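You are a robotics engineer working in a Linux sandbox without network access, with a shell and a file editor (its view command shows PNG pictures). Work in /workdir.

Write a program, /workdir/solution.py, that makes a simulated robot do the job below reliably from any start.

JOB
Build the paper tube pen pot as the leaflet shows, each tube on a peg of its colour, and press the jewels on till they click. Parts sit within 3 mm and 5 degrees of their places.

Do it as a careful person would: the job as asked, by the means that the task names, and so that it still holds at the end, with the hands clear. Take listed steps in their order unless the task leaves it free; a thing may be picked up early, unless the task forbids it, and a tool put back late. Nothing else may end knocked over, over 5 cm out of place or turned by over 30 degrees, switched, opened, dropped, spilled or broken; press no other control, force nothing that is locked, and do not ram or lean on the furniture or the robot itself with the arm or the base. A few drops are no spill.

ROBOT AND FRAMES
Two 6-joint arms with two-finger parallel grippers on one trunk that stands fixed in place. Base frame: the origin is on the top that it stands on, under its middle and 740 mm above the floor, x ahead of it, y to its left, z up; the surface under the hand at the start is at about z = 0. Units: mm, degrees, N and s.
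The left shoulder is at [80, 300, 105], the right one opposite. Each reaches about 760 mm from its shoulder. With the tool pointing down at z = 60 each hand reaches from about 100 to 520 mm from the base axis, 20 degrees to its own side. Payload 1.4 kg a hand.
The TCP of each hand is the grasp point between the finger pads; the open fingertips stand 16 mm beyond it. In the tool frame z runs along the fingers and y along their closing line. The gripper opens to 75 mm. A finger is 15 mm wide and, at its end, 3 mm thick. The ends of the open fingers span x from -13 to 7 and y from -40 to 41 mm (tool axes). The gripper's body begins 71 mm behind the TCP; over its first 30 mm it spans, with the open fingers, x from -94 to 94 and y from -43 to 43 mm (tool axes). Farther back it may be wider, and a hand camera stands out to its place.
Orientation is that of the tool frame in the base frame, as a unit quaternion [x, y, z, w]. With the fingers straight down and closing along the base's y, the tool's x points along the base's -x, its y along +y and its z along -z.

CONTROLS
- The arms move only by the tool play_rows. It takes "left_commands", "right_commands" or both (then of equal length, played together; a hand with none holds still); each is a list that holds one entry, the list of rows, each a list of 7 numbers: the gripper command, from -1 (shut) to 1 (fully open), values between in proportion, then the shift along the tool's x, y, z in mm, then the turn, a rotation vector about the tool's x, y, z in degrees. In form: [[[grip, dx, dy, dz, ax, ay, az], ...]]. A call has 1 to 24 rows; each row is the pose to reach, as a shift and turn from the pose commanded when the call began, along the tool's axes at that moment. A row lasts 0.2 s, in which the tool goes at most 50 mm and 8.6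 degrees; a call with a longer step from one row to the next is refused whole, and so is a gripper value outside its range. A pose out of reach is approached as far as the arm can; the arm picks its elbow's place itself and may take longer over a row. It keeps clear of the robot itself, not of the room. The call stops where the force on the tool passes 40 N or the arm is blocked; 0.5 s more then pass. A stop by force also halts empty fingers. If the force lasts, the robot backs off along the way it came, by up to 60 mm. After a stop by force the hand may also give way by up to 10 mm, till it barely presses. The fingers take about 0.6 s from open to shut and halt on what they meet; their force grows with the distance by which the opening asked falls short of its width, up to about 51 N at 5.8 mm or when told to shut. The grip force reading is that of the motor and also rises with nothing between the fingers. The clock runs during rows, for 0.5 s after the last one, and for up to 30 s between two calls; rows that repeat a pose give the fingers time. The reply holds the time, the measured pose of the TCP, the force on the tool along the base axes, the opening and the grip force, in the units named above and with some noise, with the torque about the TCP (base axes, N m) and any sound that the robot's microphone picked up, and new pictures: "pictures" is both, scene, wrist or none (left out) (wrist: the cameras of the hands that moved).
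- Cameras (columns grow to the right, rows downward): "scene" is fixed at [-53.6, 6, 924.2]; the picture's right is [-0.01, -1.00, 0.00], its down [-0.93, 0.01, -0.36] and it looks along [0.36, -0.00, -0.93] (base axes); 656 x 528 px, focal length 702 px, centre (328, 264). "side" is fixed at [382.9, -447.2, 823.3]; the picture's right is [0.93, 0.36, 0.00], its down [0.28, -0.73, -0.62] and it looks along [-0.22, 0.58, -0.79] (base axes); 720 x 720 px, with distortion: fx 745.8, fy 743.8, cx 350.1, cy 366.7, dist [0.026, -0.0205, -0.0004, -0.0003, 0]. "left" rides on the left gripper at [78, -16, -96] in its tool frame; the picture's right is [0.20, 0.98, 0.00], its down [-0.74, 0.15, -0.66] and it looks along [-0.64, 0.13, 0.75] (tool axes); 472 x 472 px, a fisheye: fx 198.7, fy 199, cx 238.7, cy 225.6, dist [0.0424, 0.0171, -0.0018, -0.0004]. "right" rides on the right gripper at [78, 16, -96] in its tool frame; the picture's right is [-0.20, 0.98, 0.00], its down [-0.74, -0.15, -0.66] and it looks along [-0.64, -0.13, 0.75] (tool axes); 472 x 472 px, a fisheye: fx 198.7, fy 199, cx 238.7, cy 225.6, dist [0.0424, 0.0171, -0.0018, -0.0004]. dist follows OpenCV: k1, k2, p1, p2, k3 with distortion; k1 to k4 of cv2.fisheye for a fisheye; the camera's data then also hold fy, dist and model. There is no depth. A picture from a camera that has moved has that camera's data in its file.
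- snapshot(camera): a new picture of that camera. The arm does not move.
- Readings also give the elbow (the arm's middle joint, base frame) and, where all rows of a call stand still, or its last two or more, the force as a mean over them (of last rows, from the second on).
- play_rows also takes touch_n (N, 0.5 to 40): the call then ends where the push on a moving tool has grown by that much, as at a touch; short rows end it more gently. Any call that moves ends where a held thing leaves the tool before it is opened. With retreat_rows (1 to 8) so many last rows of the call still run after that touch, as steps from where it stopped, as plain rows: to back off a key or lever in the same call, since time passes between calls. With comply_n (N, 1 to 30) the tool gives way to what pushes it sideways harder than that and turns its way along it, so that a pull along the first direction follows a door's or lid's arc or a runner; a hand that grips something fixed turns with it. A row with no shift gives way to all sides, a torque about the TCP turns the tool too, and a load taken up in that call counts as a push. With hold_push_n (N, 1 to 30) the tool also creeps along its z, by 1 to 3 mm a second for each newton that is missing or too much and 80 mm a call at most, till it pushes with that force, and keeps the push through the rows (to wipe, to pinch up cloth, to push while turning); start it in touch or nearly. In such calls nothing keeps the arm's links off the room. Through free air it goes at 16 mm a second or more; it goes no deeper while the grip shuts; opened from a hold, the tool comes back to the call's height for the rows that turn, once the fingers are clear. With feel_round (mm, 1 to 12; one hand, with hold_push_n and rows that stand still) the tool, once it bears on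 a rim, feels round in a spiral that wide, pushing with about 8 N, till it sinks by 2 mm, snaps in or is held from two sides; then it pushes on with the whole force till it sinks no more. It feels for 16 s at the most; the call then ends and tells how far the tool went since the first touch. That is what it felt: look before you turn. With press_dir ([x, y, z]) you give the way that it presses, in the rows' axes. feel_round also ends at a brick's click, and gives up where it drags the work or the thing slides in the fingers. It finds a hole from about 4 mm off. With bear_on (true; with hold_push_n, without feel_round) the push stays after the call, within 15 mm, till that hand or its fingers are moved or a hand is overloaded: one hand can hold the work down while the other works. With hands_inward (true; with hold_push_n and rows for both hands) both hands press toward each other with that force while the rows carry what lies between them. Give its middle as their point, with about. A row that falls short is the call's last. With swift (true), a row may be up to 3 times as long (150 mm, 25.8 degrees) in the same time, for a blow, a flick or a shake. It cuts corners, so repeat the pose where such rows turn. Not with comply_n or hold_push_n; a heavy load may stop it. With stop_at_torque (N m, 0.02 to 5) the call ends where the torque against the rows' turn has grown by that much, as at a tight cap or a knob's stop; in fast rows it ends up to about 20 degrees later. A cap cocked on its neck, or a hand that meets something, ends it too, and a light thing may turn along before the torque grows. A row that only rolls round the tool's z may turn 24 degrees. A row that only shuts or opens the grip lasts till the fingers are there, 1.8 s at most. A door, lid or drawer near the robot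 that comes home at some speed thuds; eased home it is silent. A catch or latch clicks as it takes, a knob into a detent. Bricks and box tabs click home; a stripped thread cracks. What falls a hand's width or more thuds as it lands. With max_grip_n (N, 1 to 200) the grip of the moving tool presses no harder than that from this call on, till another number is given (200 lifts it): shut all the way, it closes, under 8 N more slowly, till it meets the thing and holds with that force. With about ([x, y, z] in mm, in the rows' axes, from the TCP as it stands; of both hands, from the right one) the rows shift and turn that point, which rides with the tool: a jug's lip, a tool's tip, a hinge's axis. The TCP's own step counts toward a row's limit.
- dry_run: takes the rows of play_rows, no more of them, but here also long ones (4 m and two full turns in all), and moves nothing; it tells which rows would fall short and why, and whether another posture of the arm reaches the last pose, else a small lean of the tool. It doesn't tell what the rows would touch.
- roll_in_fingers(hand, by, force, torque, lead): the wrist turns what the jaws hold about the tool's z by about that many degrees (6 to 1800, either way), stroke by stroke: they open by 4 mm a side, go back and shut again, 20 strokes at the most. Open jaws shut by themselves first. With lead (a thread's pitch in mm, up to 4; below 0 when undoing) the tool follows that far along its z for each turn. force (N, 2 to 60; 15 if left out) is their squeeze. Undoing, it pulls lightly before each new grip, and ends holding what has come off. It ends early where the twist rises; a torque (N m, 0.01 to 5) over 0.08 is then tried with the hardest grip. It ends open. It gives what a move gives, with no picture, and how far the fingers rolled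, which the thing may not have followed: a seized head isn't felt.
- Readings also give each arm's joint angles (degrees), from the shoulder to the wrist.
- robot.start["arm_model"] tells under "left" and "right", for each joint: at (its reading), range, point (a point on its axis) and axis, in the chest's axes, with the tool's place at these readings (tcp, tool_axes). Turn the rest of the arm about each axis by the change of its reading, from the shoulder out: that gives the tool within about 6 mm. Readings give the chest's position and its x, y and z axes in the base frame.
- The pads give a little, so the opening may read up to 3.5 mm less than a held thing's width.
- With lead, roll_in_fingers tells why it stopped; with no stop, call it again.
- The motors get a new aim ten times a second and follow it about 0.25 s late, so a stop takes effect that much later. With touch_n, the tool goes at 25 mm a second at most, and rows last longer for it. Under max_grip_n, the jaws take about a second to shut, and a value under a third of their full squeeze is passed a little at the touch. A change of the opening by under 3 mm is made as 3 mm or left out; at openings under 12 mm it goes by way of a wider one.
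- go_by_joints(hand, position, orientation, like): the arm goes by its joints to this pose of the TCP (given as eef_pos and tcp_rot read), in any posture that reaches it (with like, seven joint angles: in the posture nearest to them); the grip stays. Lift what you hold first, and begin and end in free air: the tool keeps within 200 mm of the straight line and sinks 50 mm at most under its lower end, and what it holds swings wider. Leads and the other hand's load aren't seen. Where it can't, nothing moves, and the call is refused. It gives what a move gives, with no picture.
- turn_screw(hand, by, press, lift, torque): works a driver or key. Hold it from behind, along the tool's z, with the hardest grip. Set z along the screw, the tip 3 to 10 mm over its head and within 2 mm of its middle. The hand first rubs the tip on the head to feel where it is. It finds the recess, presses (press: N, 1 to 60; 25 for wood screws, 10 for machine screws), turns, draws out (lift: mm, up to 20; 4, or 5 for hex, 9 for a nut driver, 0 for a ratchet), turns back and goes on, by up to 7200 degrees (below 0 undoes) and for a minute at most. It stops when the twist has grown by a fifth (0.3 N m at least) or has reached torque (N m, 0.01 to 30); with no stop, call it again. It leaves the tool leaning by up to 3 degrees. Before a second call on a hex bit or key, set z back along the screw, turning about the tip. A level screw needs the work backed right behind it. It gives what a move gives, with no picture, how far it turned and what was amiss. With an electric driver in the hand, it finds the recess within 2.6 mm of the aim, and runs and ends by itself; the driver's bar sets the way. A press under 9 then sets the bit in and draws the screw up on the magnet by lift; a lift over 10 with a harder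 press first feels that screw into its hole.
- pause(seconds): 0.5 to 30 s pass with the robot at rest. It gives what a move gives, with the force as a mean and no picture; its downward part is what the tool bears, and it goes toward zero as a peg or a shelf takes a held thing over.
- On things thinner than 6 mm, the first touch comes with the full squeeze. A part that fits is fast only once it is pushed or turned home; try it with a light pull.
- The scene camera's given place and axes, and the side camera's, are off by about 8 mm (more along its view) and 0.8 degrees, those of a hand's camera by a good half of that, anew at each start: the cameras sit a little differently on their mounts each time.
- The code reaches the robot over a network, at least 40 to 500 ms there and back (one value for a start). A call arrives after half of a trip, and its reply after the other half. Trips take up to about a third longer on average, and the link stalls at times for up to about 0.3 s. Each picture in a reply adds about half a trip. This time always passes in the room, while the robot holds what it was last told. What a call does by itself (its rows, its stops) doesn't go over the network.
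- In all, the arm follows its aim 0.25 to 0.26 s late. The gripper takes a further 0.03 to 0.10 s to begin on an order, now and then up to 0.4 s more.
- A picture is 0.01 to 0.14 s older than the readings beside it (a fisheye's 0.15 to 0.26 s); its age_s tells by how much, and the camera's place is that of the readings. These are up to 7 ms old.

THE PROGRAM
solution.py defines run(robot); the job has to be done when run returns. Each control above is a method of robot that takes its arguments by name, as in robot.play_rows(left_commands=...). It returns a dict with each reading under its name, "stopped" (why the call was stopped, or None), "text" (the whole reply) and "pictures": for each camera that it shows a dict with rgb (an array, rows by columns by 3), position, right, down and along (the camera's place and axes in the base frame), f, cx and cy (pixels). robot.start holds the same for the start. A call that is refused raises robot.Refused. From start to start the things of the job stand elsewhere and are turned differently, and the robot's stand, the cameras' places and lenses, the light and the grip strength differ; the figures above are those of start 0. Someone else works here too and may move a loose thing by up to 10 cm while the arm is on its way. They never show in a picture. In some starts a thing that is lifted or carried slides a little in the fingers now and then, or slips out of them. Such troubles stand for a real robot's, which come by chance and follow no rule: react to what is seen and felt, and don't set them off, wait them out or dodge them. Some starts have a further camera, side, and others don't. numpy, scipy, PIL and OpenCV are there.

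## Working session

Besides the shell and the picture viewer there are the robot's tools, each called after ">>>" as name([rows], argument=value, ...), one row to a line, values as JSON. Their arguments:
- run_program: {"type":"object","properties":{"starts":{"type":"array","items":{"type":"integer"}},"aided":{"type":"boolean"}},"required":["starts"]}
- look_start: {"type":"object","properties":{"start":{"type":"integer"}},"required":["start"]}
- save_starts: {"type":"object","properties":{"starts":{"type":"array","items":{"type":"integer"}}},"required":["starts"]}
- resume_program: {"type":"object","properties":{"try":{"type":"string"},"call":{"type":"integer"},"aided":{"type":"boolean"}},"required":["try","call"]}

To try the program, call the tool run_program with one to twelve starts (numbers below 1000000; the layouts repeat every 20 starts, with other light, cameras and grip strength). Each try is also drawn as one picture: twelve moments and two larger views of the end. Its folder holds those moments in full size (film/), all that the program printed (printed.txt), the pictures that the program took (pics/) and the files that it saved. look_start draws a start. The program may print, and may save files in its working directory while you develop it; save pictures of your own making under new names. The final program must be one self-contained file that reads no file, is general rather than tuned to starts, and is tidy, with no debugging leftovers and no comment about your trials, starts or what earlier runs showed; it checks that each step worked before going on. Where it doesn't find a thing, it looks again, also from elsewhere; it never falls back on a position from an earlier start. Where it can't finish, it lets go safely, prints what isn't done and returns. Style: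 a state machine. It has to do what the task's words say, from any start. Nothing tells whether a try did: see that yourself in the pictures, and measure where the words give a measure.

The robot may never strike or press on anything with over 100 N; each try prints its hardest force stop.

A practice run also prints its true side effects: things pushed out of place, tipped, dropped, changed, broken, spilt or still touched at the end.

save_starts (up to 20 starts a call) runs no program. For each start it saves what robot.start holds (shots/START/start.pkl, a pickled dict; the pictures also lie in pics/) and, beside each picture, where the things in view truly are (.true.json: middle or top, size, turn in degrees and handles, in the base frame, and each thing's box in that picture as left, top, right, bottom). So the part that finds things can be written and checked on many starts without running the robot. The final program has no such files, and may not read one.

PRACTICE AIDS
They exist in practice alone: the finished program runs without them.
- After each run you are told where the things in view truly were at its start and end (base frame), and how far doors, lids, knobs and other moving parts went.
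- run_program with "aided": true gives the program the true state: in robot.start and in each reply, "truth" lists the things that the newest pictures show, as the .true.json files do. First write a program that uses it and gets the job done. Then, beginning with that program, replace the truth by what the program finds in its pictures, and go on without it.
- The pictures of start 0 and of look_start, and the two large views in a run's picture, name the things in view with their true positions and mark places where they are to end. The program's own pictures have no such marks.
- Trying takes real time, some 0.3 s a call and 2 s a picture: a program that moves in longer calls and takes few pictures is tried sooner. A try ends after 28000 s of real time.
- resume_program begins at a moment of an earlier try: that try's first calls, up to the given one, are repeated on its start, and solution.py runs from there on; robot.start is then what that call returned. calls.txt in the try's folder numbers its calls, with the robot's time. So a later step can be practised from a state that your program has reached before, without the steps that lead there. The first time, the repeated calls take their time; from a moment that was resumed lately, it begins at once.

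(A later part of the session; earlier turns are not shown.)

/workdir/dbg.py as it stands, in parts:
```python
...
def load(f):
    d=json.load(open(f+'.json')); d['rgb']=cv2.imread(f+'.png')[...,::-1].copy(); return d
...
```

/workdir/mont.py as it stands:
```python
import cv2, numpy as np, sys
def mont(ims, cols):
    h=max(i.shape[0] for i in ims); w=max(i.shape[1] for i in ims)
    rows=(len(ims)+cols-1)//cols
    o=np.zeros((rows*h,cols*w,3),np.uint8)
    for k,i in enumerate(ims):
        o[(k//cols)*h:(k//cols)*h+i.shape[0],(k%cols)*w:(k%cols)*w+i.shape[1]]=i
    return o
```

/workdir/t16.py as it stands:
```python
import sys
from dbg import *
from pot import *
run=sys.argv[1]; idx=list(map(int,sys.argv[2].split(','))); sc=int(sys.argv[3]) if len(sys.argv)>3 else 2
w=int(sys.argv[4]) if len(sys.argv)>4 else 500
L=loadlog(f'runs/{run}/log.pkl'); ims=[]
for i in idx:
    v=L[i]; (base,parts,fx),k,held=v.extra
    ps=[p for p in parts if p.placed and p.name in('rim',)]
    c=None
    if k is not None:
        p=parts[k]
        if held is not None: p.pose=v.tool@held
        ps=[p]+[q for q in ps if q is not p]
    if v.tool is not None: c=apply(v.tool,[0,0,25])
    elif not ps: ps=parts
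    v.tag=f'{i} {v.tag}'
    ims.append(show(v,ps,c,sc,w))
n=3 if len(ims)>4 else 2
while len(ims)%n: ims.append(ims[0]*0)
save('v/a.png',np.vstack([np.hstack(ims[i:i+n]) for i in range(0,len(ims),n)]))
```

View /workdir/runs/019_start68/film.png

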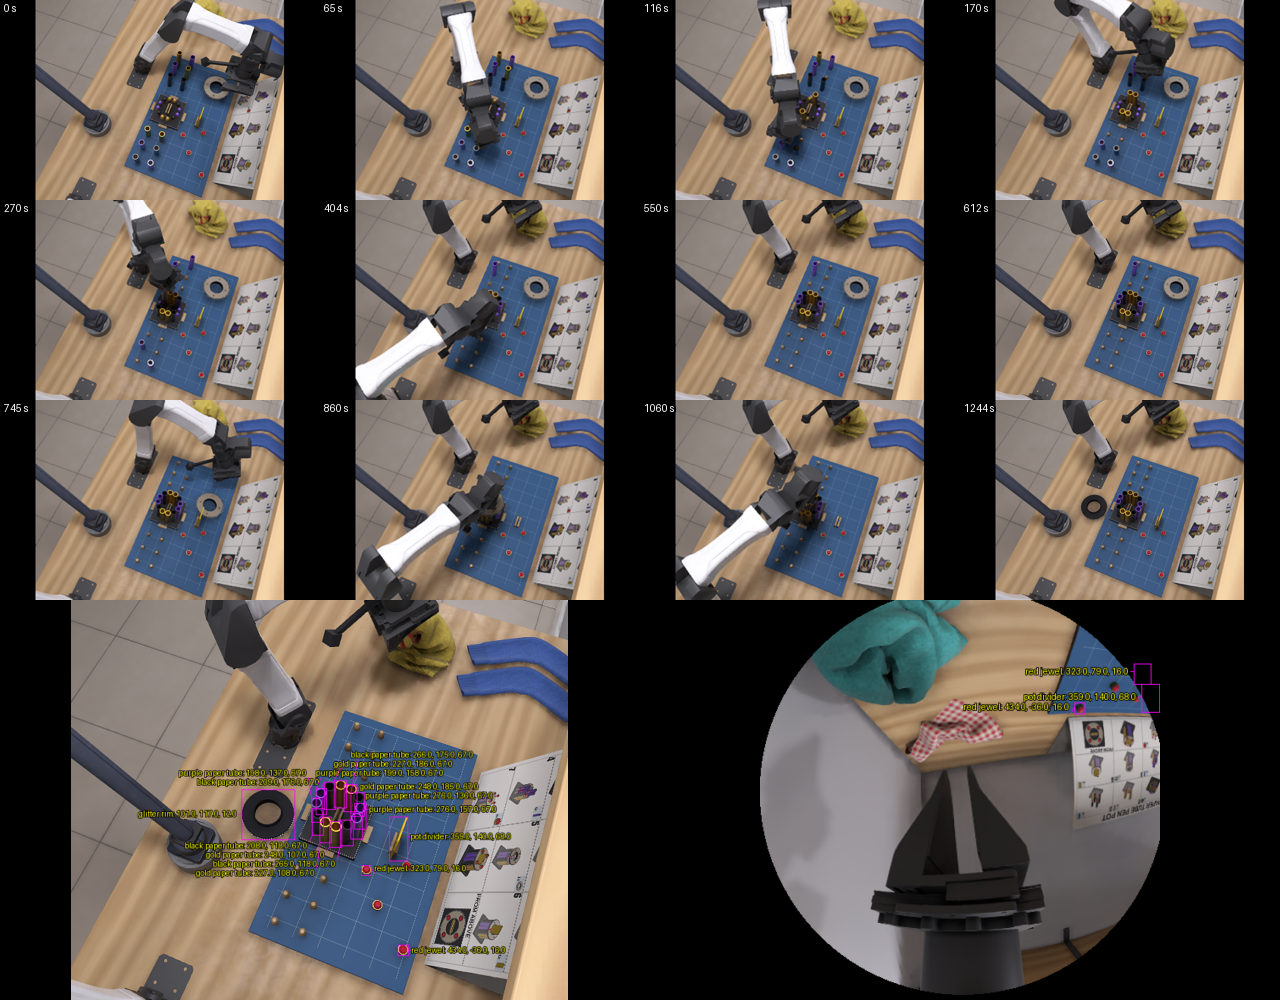

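```bash
cd /workdir && python3 t16.py 019_start68 288,293,295,300,302,307 2 520; grep -h -A22 "CHOOSE right  divider" runs/018_start73/out.txt | cut -c1-170
```

```text
458s #201 CHOOSE right  divider at [120.1   0.2] cost 3.7 rel 39 pitch 54
476s #210     watch v197 d=[-0.7  0.1  0.9 -0.  -0.6  0.2] gain=0.00 op=1.9 off=[-0.1 -0.  53.8] tilt=0.5 F=[-1.0, -0.4, -0.8]
479s #211     watch v198 d=[ 1.   0.2 -1.2 -0.1  0.7 -0. ] gain=0.00 op=1.9 off=[ -1.5  -5.1 111.4] tilt=0.8 F=[-0.4, -1.1, -0.7]
479s #211   carry seat 0 turn 0.0
481s #212     watch v199 d=[ 0.  0. -0. -0.  0. -0.] gain=0.00 op=1.9 off=[ -1.3  -0.9 106.1] tilt=0.4 F=[0.0, 0.6, -0.3]
482s #213     watch v200 d=[ 0.   0.  -0.1  0.   0.1 -0. ] gain=0.00 op=1.9 off=[ -0.3  -0.  104.8] tilt=0.2 F=[-0.7, 1.0, 0.3]
485s #214    TEXT ["stopped in row 8 (right hand): the force on the tool changed by as much as was asked; the commanded pose now lies on the row's line, as far along as t
485s #214     watch v201 d=[-0.4 -0.4  0.4  0.2 -0.2 -0.2] gain=0.00 op=1.9 off=[ 0.2  5.4 89.6] tilt=1.9 F=[-1.2, -1.2, -1.4]
486s #215     watch v202 d=[ 0.4  0.4 -0.4 -0.2  0.2  0.2] gain=0.00 op=1.9 off=[  0.3  -2.4 104.8] tilt=1.5 F=[-0.8, -1.9, -0.5]
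488s #216     watch v203 d=[-0.4 -0.4  0.4  0.2 -0.2 -0.2] gain=0.00 op=1.9 off=[  1.4  -1.5 104.2] tilt=0.7 F=[0.7, 0.1, 1.5]
489s #217     watch v204 d=[ 0.4  0.4 -0.4 -0.2  0.2  0.2] gain=0.01 op=1.9 off=[ -1.7  -0.3 106.2] tilt=0.2 F=[-1.1, -0.2, -1.0]
490s #218     watch v205 d=[-0.1 -0.   0.1 -0.  -0.  -0. ] gain=0.00 op=1.9 off=[ -0.6   0.7 107. ] tilt=0.1 F=[1.3, 0.6, 1.4]
492s #219     watch v206 d=[ 0.1 -0.  -0.1  0.   0.1 -0. ] gain=0.00 op=1.9 off=[ -1.   -0.1 105.4] tilt=0.3 F=[0.6, 0.7, 0.4]
496s #220     watch v207 d=[-0.4 -0.3  0.4  0.2 -0.2 -0.2] gain=0.02 op=1.9 off=[ 0.7  0.2 36.3] tilt=0.4 F=[-0.3, -0.5, 0.1]
497s #221     watch v208 d=[ 0. -0.  0. -0.  0. -0.] gain=0.00 op=1.9 off=[ 0.7  0.1 34.4] tilt=0.2 F=[-0.7, -0.6, -0.6]
500s #222     watch v209 d=[ 0.  0. -0.  0. -0.  0.] gain=0.00 op=1.9 off=[ 0.2 -0.3  0.3] tilt=0.2 F=[-0.3, 0.1, 1.6]
504s #224   placed v210 [-0.2 -1.5  6.1  0.  -0.1  0.1] 0.82 False
507s #225   placed v211 [-0.1 -1.2 -1.1 -0.2 -0.   0.2] 0.89 True
507s #225 CHOOSE right  jewel at [ 216.3 -160.3] cost 3.9 rel -3 pitch 30
522s #232     watch v218 d=[ 0. -0.  0. -0.  0. -0.] gain=0.00 op=16.6 off=[  0.3  -0.4 127.8] tilt=0.2 F=[1.8, 0.9, 0.7]
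526s #233     watch v219 d=[-0.  0. -0.  0.  0.  0.] gain=0.00 op=16.6 off=[-2.8 -2.1 29.2] tilt=0.5 F=[0.6, -0.1, 0.0]
526s #233   carry seat 2 turn 15.0
527s #234     watch v220 d=[-0. -0. -0. -0. -0. -0.] gain=0.00 op=16.6 off=[ 0.7  2.5 14.3] tilt=0.4 F=[0.9, 1.1, 0.9]bash:  6271 Killed                     python3 t16.py 019_start68 288,293,295,300,302,307 2 520
```

View /workdir/v/a.png

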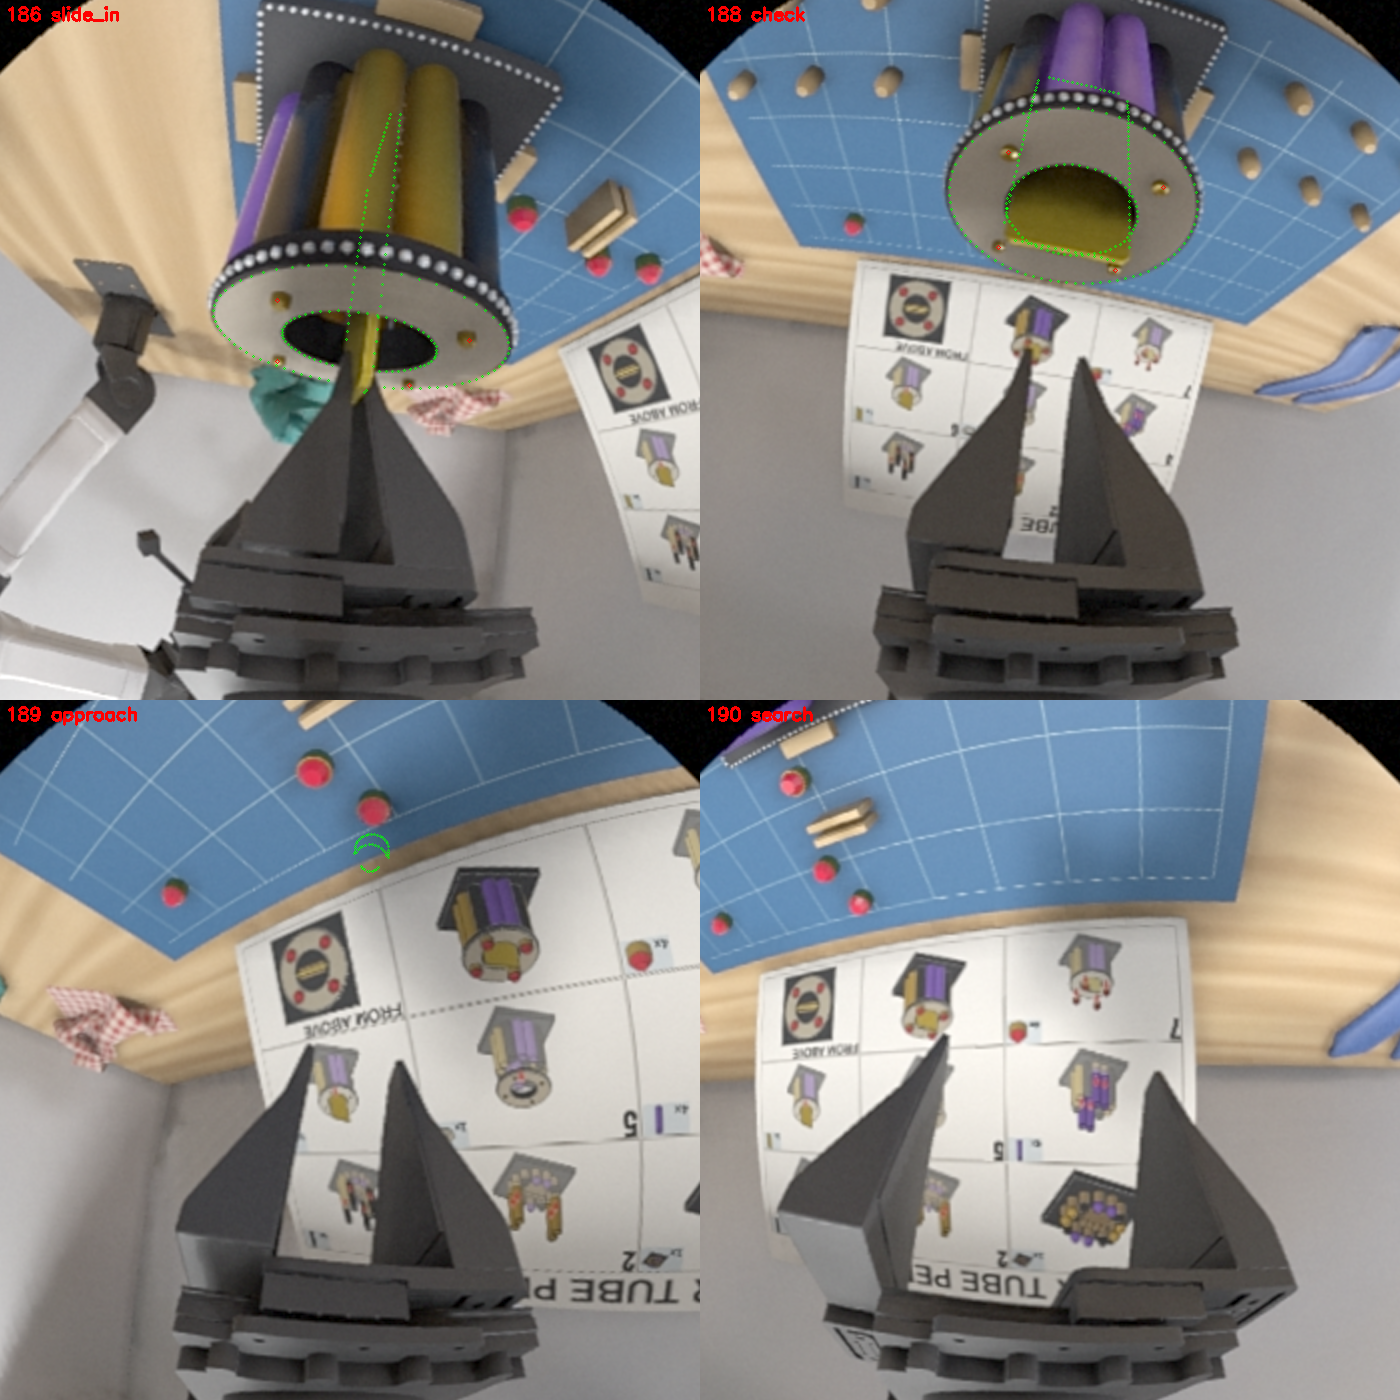

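```bash
cd /workdir && cat >> dbg.py <<'E'
class Lazy:
    def __init__(s,f): s.L=pickle.load(open(f,'rb'))
    def __len__(s): return len(s.L)
    def __getitem__(s,i):
        import copy
        l=s.L[i]; v=copy.copy(l[1]); v.rgb=cv2.imdecode(v.rgb,1).astype(np.float32); v.smooth=cv2.GaussianBlur(v.rgb,(0,0),.6); v.logs=np.log(v.smooth+12)
        v.tag=l[0]; v.extra=copy.deepcopy(l[4:]); return v
def loadlog(f):
    import pot
    return Lazy(f)
E
python3 t16.py 019_start68 288,293,295,300,302,307 2 520
```

```text
(no output)
```

View /workdir/v/a.png

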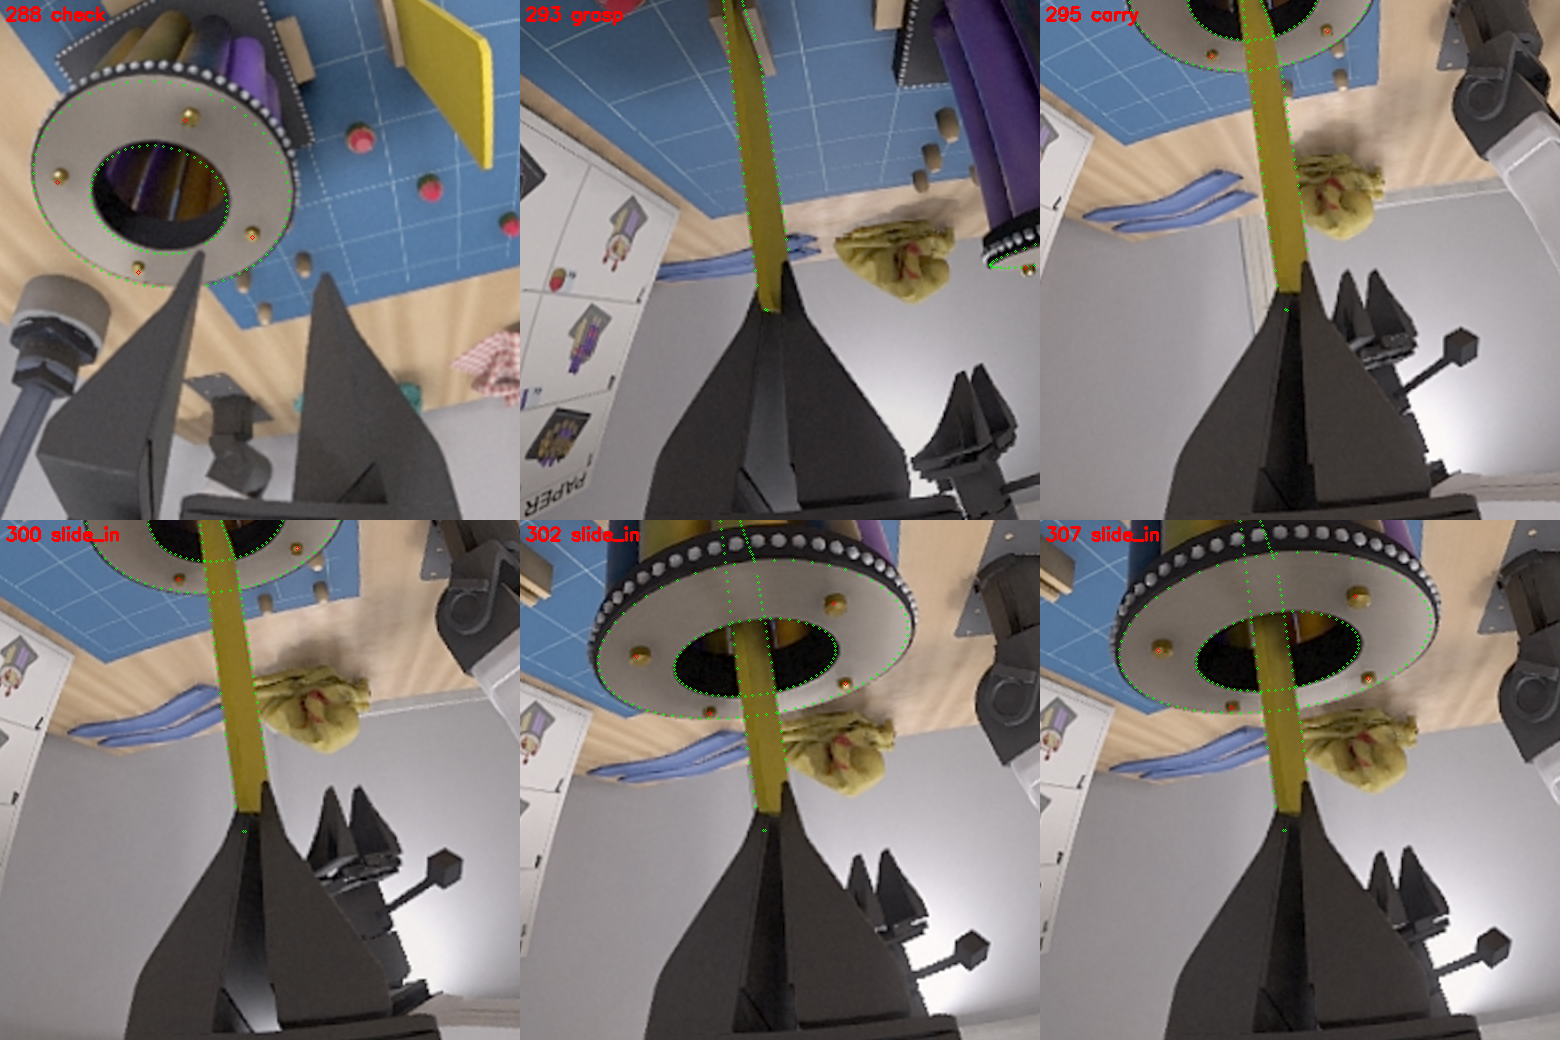

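```bash
cd /workdir && awk '$1+0>922' runs/019_start68/out.txt | sed 's/d=\[[^]]*\] //; s/op=[0-9.]* //; s/the force on the tool changed.*"\]//' | cut -c1-120 | awk '/watch/{n++; if(n%3) next} {print}' | head -90
```

```text
925s #395    TEXT ["stopped in row 3 (right hand):  [-0.6, -0.6, -0.5]
925s #395 TROUBLE in slide_in Trouble("the divider doesn't go in") v353
927s #396     watch v354 gain=0.13 SLID off=[  0.5 -14.9 106. ] tilt=5.9 F=[-0.8, -1.2, -1.3]
927s #396 STATE recover -> put_down
933s #399     watch v357 gain=0.00 SLID off=[ 0.4  0.6 42.4] tilt=0.3 F=[-1.5, -1.4, -0.4]
936s #400    TEXT ["stopped in row 12 (right hand):  [-0.5, -1.0, -0.2]
940s #402 STATE put_down -> choose
940s #402 CHOOSE right  divider at [120.4   0.2] cost 4.7 rel 33 pitch 54
953s #409 TROUBLE in carry Trouble('the right arm was stopped on its way: the arm fell short') v364
953s #409     watch v365 gain=0.17 SLID off=[ 32.6 -16.8 125.4] tilt=11.9 F=[3.8, 1.0, 1.1]
953s #409 STATE recover -> carry
955s #410 TROUBLE in carry Trouble('the right arm was stopped on its way: the arm fell short') v365
956s #411 STATE recover -> carry
958s #412   carry seat 0 turn 0.0
959s #413     watch v368 gain=0.00 SLID off=[ -0.8  -1.2 104.4] tilt=0.5 F=[0.7, 0.0, 0.8]
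965s #416     watch v371 gain=0.00 SLID off=[ 2.7  1.6 38.4] tilt=0.9 F=[-0.9, -1.2, 3.5]
969s #419     watch v374 gain=0.00 SLID off=[ 2.3  4.7 38. ] tilt=1.0 F=[-0.2, 0.4, 5.7]
972s #421    TEXT ["stopped in row 5 (right hand):  [-0.9, -0.6, -0.3]
973s #422     watch v377 gain=0.00 SLID off=[ 2.6  3.6 38.6] tilt=0.9 F=[-1.3, -0.1, 1.1]
977s #425     watch v380 gain=0.00 SLID off=[ 2.3  3.3 38.3] tilt=1.1 F=[-0.5, -2.2, 5.5]
979s #427    TEXT ["stopped in row 2 (right hand):  [-0.7, -1.0, -0.5]
980s #428     watch v383 gain=0.00 SLID off=[ 2.7  4.1 38.6] tilt=0.8 F=[-0.1, 0.5, 2.0]
984s #431     watch v386 gain=0.00 SLID off=[ 2.8  6.  38.5] tilt=1.0 F=[-0.6, -2.5, 6.2]
987s #433    TEXT ["stopped in row 4 (right hand):  [-0.3, -0.6, 0.4]
988s #434 TROUBLE in slide_in Trouble('the right hand was stopped: the arm fell short') v388
990s #435     watch v389 gain=0.20 SLID off=[ -3.5 -23.1 109.2] tilt=10.6 F=[-0.5, -0.3, -0.6]
990s #435 STATE recover -> put_down
997s #438     watch v392 gain=0.00 SLID off=[ 0.4 -1.2 37.7] tilt=0.3 F=[-0.9, -0.4, -1.2]
1002s #440    TEXT ["stopped in row 11 (right hand):  [-0.5, 0.0, -0.6]
1005s #442 STATE put_down -> choose
1010s #443 CHOOSE right  divider at [120.1   0.2] cost 7.1 rel 33 pitch 54
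1026s #450     watch v401 gain=0.00 off=[ 0.8  1.  54.8] tilt=0.5 F=[-0.4, -0.6, -0.3]
1029s #451   carry seat 0 turn 0.0
1031s #453     watch v404 gain=0.00 off=[ -0.    0.3 106. ] tilt=0.2 F=[0.4, -0.6, 0.4]
1038s #456    TEXT ["stopped in row 4 (right hand):  [0.6, -0.3, 0.4]
1038s #456     watch v407 gain=0.00 off=[ 0.   0.3 31. ] tilt=0.1 F=[0.6, -0.3, 0.4]
1042s #459     watch v410 gain=0.00 off=[-0.6  0.2 36.1] tilt=0.1 F=[-0.9, -0.1, 0.3]
1046s #462    TEXT ["stopped in row 4 (right hand):  [-0.4, 0.3, 1.0]
1046s #462     watch v413 gain=0.04 off=[-1.6  2.5 29.6] tilt=0.8 F=[-0.4, 0.3, 1.0]
1049s #465     watch v416 gain=0.02 off=[-1.3  2.5 33.5] tilt=0.2 F=[-0.2, 1.4, 0.6]
1053s #468    TEXT ["stopped in row 4 (right hand):  [0.1, -0.6, -1.4]
1053s #468     watch v419 gain=0.02 off=[ 0.6  3.2 30. ] tilt=0.4 F=[0.1, -0.6, -1.4]
1058s #471    TEXT ["stopped in row 5 (right hand):  [-0.9, -2.3, -1.1]
1058s #471     watch v422 gain=0.00 off=[-1.8 -1.6 29.4] tilt=0.3 F=[-0.9, -2.3, -1.1]
1058s #471 TROUBLE in slide_in Trouble("the divider doesn't go in") v422
1060s #472 STATE recover -> carry
1061s #473   carry seat 0 turn 0.0
1062s #474     watch v425 gain=0.00 off=[  0.5   0.2 104.4] tilt=0.1 F=[0.6, 1.2, -0.5]
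1066s #477     watch v428 gain=0.00 off=[ -1.5  -0.2 104.4] tilt=0.4 F=[0.6, 0.8, -0.1]
1072s #480     watch v431 gain=0.01 off=[ 0.5 -0.5 35.3] tilt=0.2 F=[0.5, 0.5, 0.4]
1075s #482    TEXT ["stopped in row 4 (right hand):  [-0.3, 0.3, 0.3]
1076s #483     watch v434 gain=0.03 off=[ 1.5 -1.3 33.1] tilt=0.2 F=[-0.4, 0.2, -0.9]
1080s #486    TEXT ["stopped in row 5 (right hand):  [0.0, -0.9, -0.1]
1080s #486     watch v437 gain=0.02 off=[ 2.1  7.2 30.4] tilt=1.7 F=[0.0, -0.9, -0.1]
1084s #489    TEXT ["stopped in row 4 (right hand):  [0.0, -0.8, -0.4]
1084s #489     watch v440 gain=0.03 off=[ 0.5  3.7 30.9] tilt=0.2 F=[0.0, -0.8, -0.4]
1088s #492    TEXT ["stopped in row 5 (right hand):  [-0.4, -0.3, -1.8]
1088s #492     watch v443 gain=0.00 off=[ 0.7  1.9 30.6] tilt=1.1 F=[-0.4, -0.3, -1.8]
1088s #492 TROUBLE in slide_in Trouble("the divider doesn't go in") v443
1090s #493 STATE recover -> carry
1092s #494   carry seat 0 turn 0.0
1093s #495     watch v446 gain=0.00 off=[  0.8  -2.1 104.5] tilt=0.6 F=[0.9, 0.0, 1.2]
1099s #498     watch v449 gain=0.01 off=[ 0.8  0.2 36.2] tilt=0.5 F=[0.1, -0.5, -1.0]
1101s #499    TEXT ["stopped in row 5 (right hand):  [-0.5, -0.3, 0.0]
1103s #501     watch v452 gain=0.00 off=[ 0.1 -0.5 33.4] tilt=0.2 F=[0.9, 0.4, 0.1]
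1107s #504    TEXT ["stopped in row 4 (right hand):  [-0.5, -1.0, 0.0]
1107s #504     watch v455 gain=0.00 off=[-1.2  3.5 27.1] tilt=1.4 F=[-0.5, -1.0, 0.0]
1112s #507    TEXT ["stopped in row 6 (right hand):  [-0.4, -0.1, 0.7]
1112s #507     watch v458 gain=0.00 off=[-1.2  4.7 26.1] tilt=0.6 F=[-0.4, -0.1, 0.7]
1116s #510     watch v461 gain=0.00 off=[ 0.1 -4.3 33.4] tilt=0.2 F=[1.1, 0.4, 0.3]
1120s #513    TEXT ["stopped in row 5 (right hand):  [-0.4, -0.2, 0.5]
1120s #513     watch v464 gain=0.00 off=[-1.5 -0.9 28.8] tilt=0.7 F=[-0.4, -0.2, 0.5]
1120s #513 TROUBLE in slide_in Trouble("the divider doesn't go in") v464
1122s #514 STATE recover -> put_down
1126s #516     watch v467 gain=0.00 off=[ 0.  -1.1 39.7] tilt=0.2 F=[0.2, 0.2, -0.2]
1129s #517    TEXT ["stopped in row 12 (right hand):  [-0.6, -0.4, -1.4]
1133s #519 STATE put_down -> choose
1138s #520 CHOOSE right  divider at [118.8   0.2] cost 12.9 rel 33 pitch 54
1154s #526     watch v474 gain=0.00 off=[ -0.   -3.8 108.2] tilt=0.4 F=[-0.3, 0.5, -0.6]
1154s #526   carry seat 0 turn 0.0
1158s #529     watch v477 gain=0.00 off=[ -1.3   0.1 105.5] tilt=0.2 F=[0.7, -0.1, 0.6]
1164s #532     watch v480 gain=0.00 off=[ 0.2 -1.8 35.5] tilt=0.2 F=[-0.3, 0.6, -0.9]
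1168s #535     watch v483 gain=0.00 off=[ 1.   0.9 34.6] tilt=0.3 F=[0.2, -0.7, -0.1]
1169s #536    TEXT ["stopped in row 4 (right hand):  [-0.7, -1.0, -0.9]
1172s #538     watch v486 gain=0.00 off=[-0.1 -0.2 34.4] tilt=0.3 F=[-0.6, -0.7, -0.7]
1173s #539    TEXT ["stopped in row 3 (right hand):  [-0.1, -1.2, -1.0]
1176s #541     watch v489 gain=0.00 off=[ 0.6  1.8 33.4] tilt=0.1 F=[-1.1, -0.3, 0.0]
1178s #543    TEXT ["stopped in row 4 (right hand):  [-0.2, 0.2, 0.4]
1180s #544     watch v492 gain=0.01 off=[-1.  -3.2 32.7] tilt=0.4 F=[0.4, 0.3, -0.4]
1183s #546    TEXT ["stopped in row 4 (right hand):  [0.1, -0.4, 0.1]
```

```bash
cd /workdir && ls && wc -l p[0-9]_*.py ex3.py && cat build.sh
```

```text
__pycache__
build.sh
dbg.py
ex.py
ex2.py
ex3.py
fake.py
fcams.pkl
held.pkl
held_set.py
hs.py
lib0.py
mats.pkl
mont.py
p1_core.py
p2_arm.py
p3_parts.py
p4_space.py
p5_see.py
p6_job.py
p7_old.txt
p7_states.py
pics
pot.py
runs
shots
solution.py
start0
summ.py
t1.py
t10.py
t11.py
t12.py
t13.py
t14.py
t15.py
t16.py
t17.py
t18.py
t19.py
t2.py
t20.py
t21.py
t22.py
t23.py
t3.py
t4.py
t5.py
t6.py
t7.py
t8.py
t9.py
v
vis0.py
  382 p1_core.py
  222 p2_arm.py
  172 p3_parts.py
  150 p4_space.py
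  306 p5_see.py
   89 p6_job.py
  568 p7_states.py
  105 ex3.py
 1994 total
#!/bin/sh
cd /workdir; cat p[0-9]_*.py > pot.py
```

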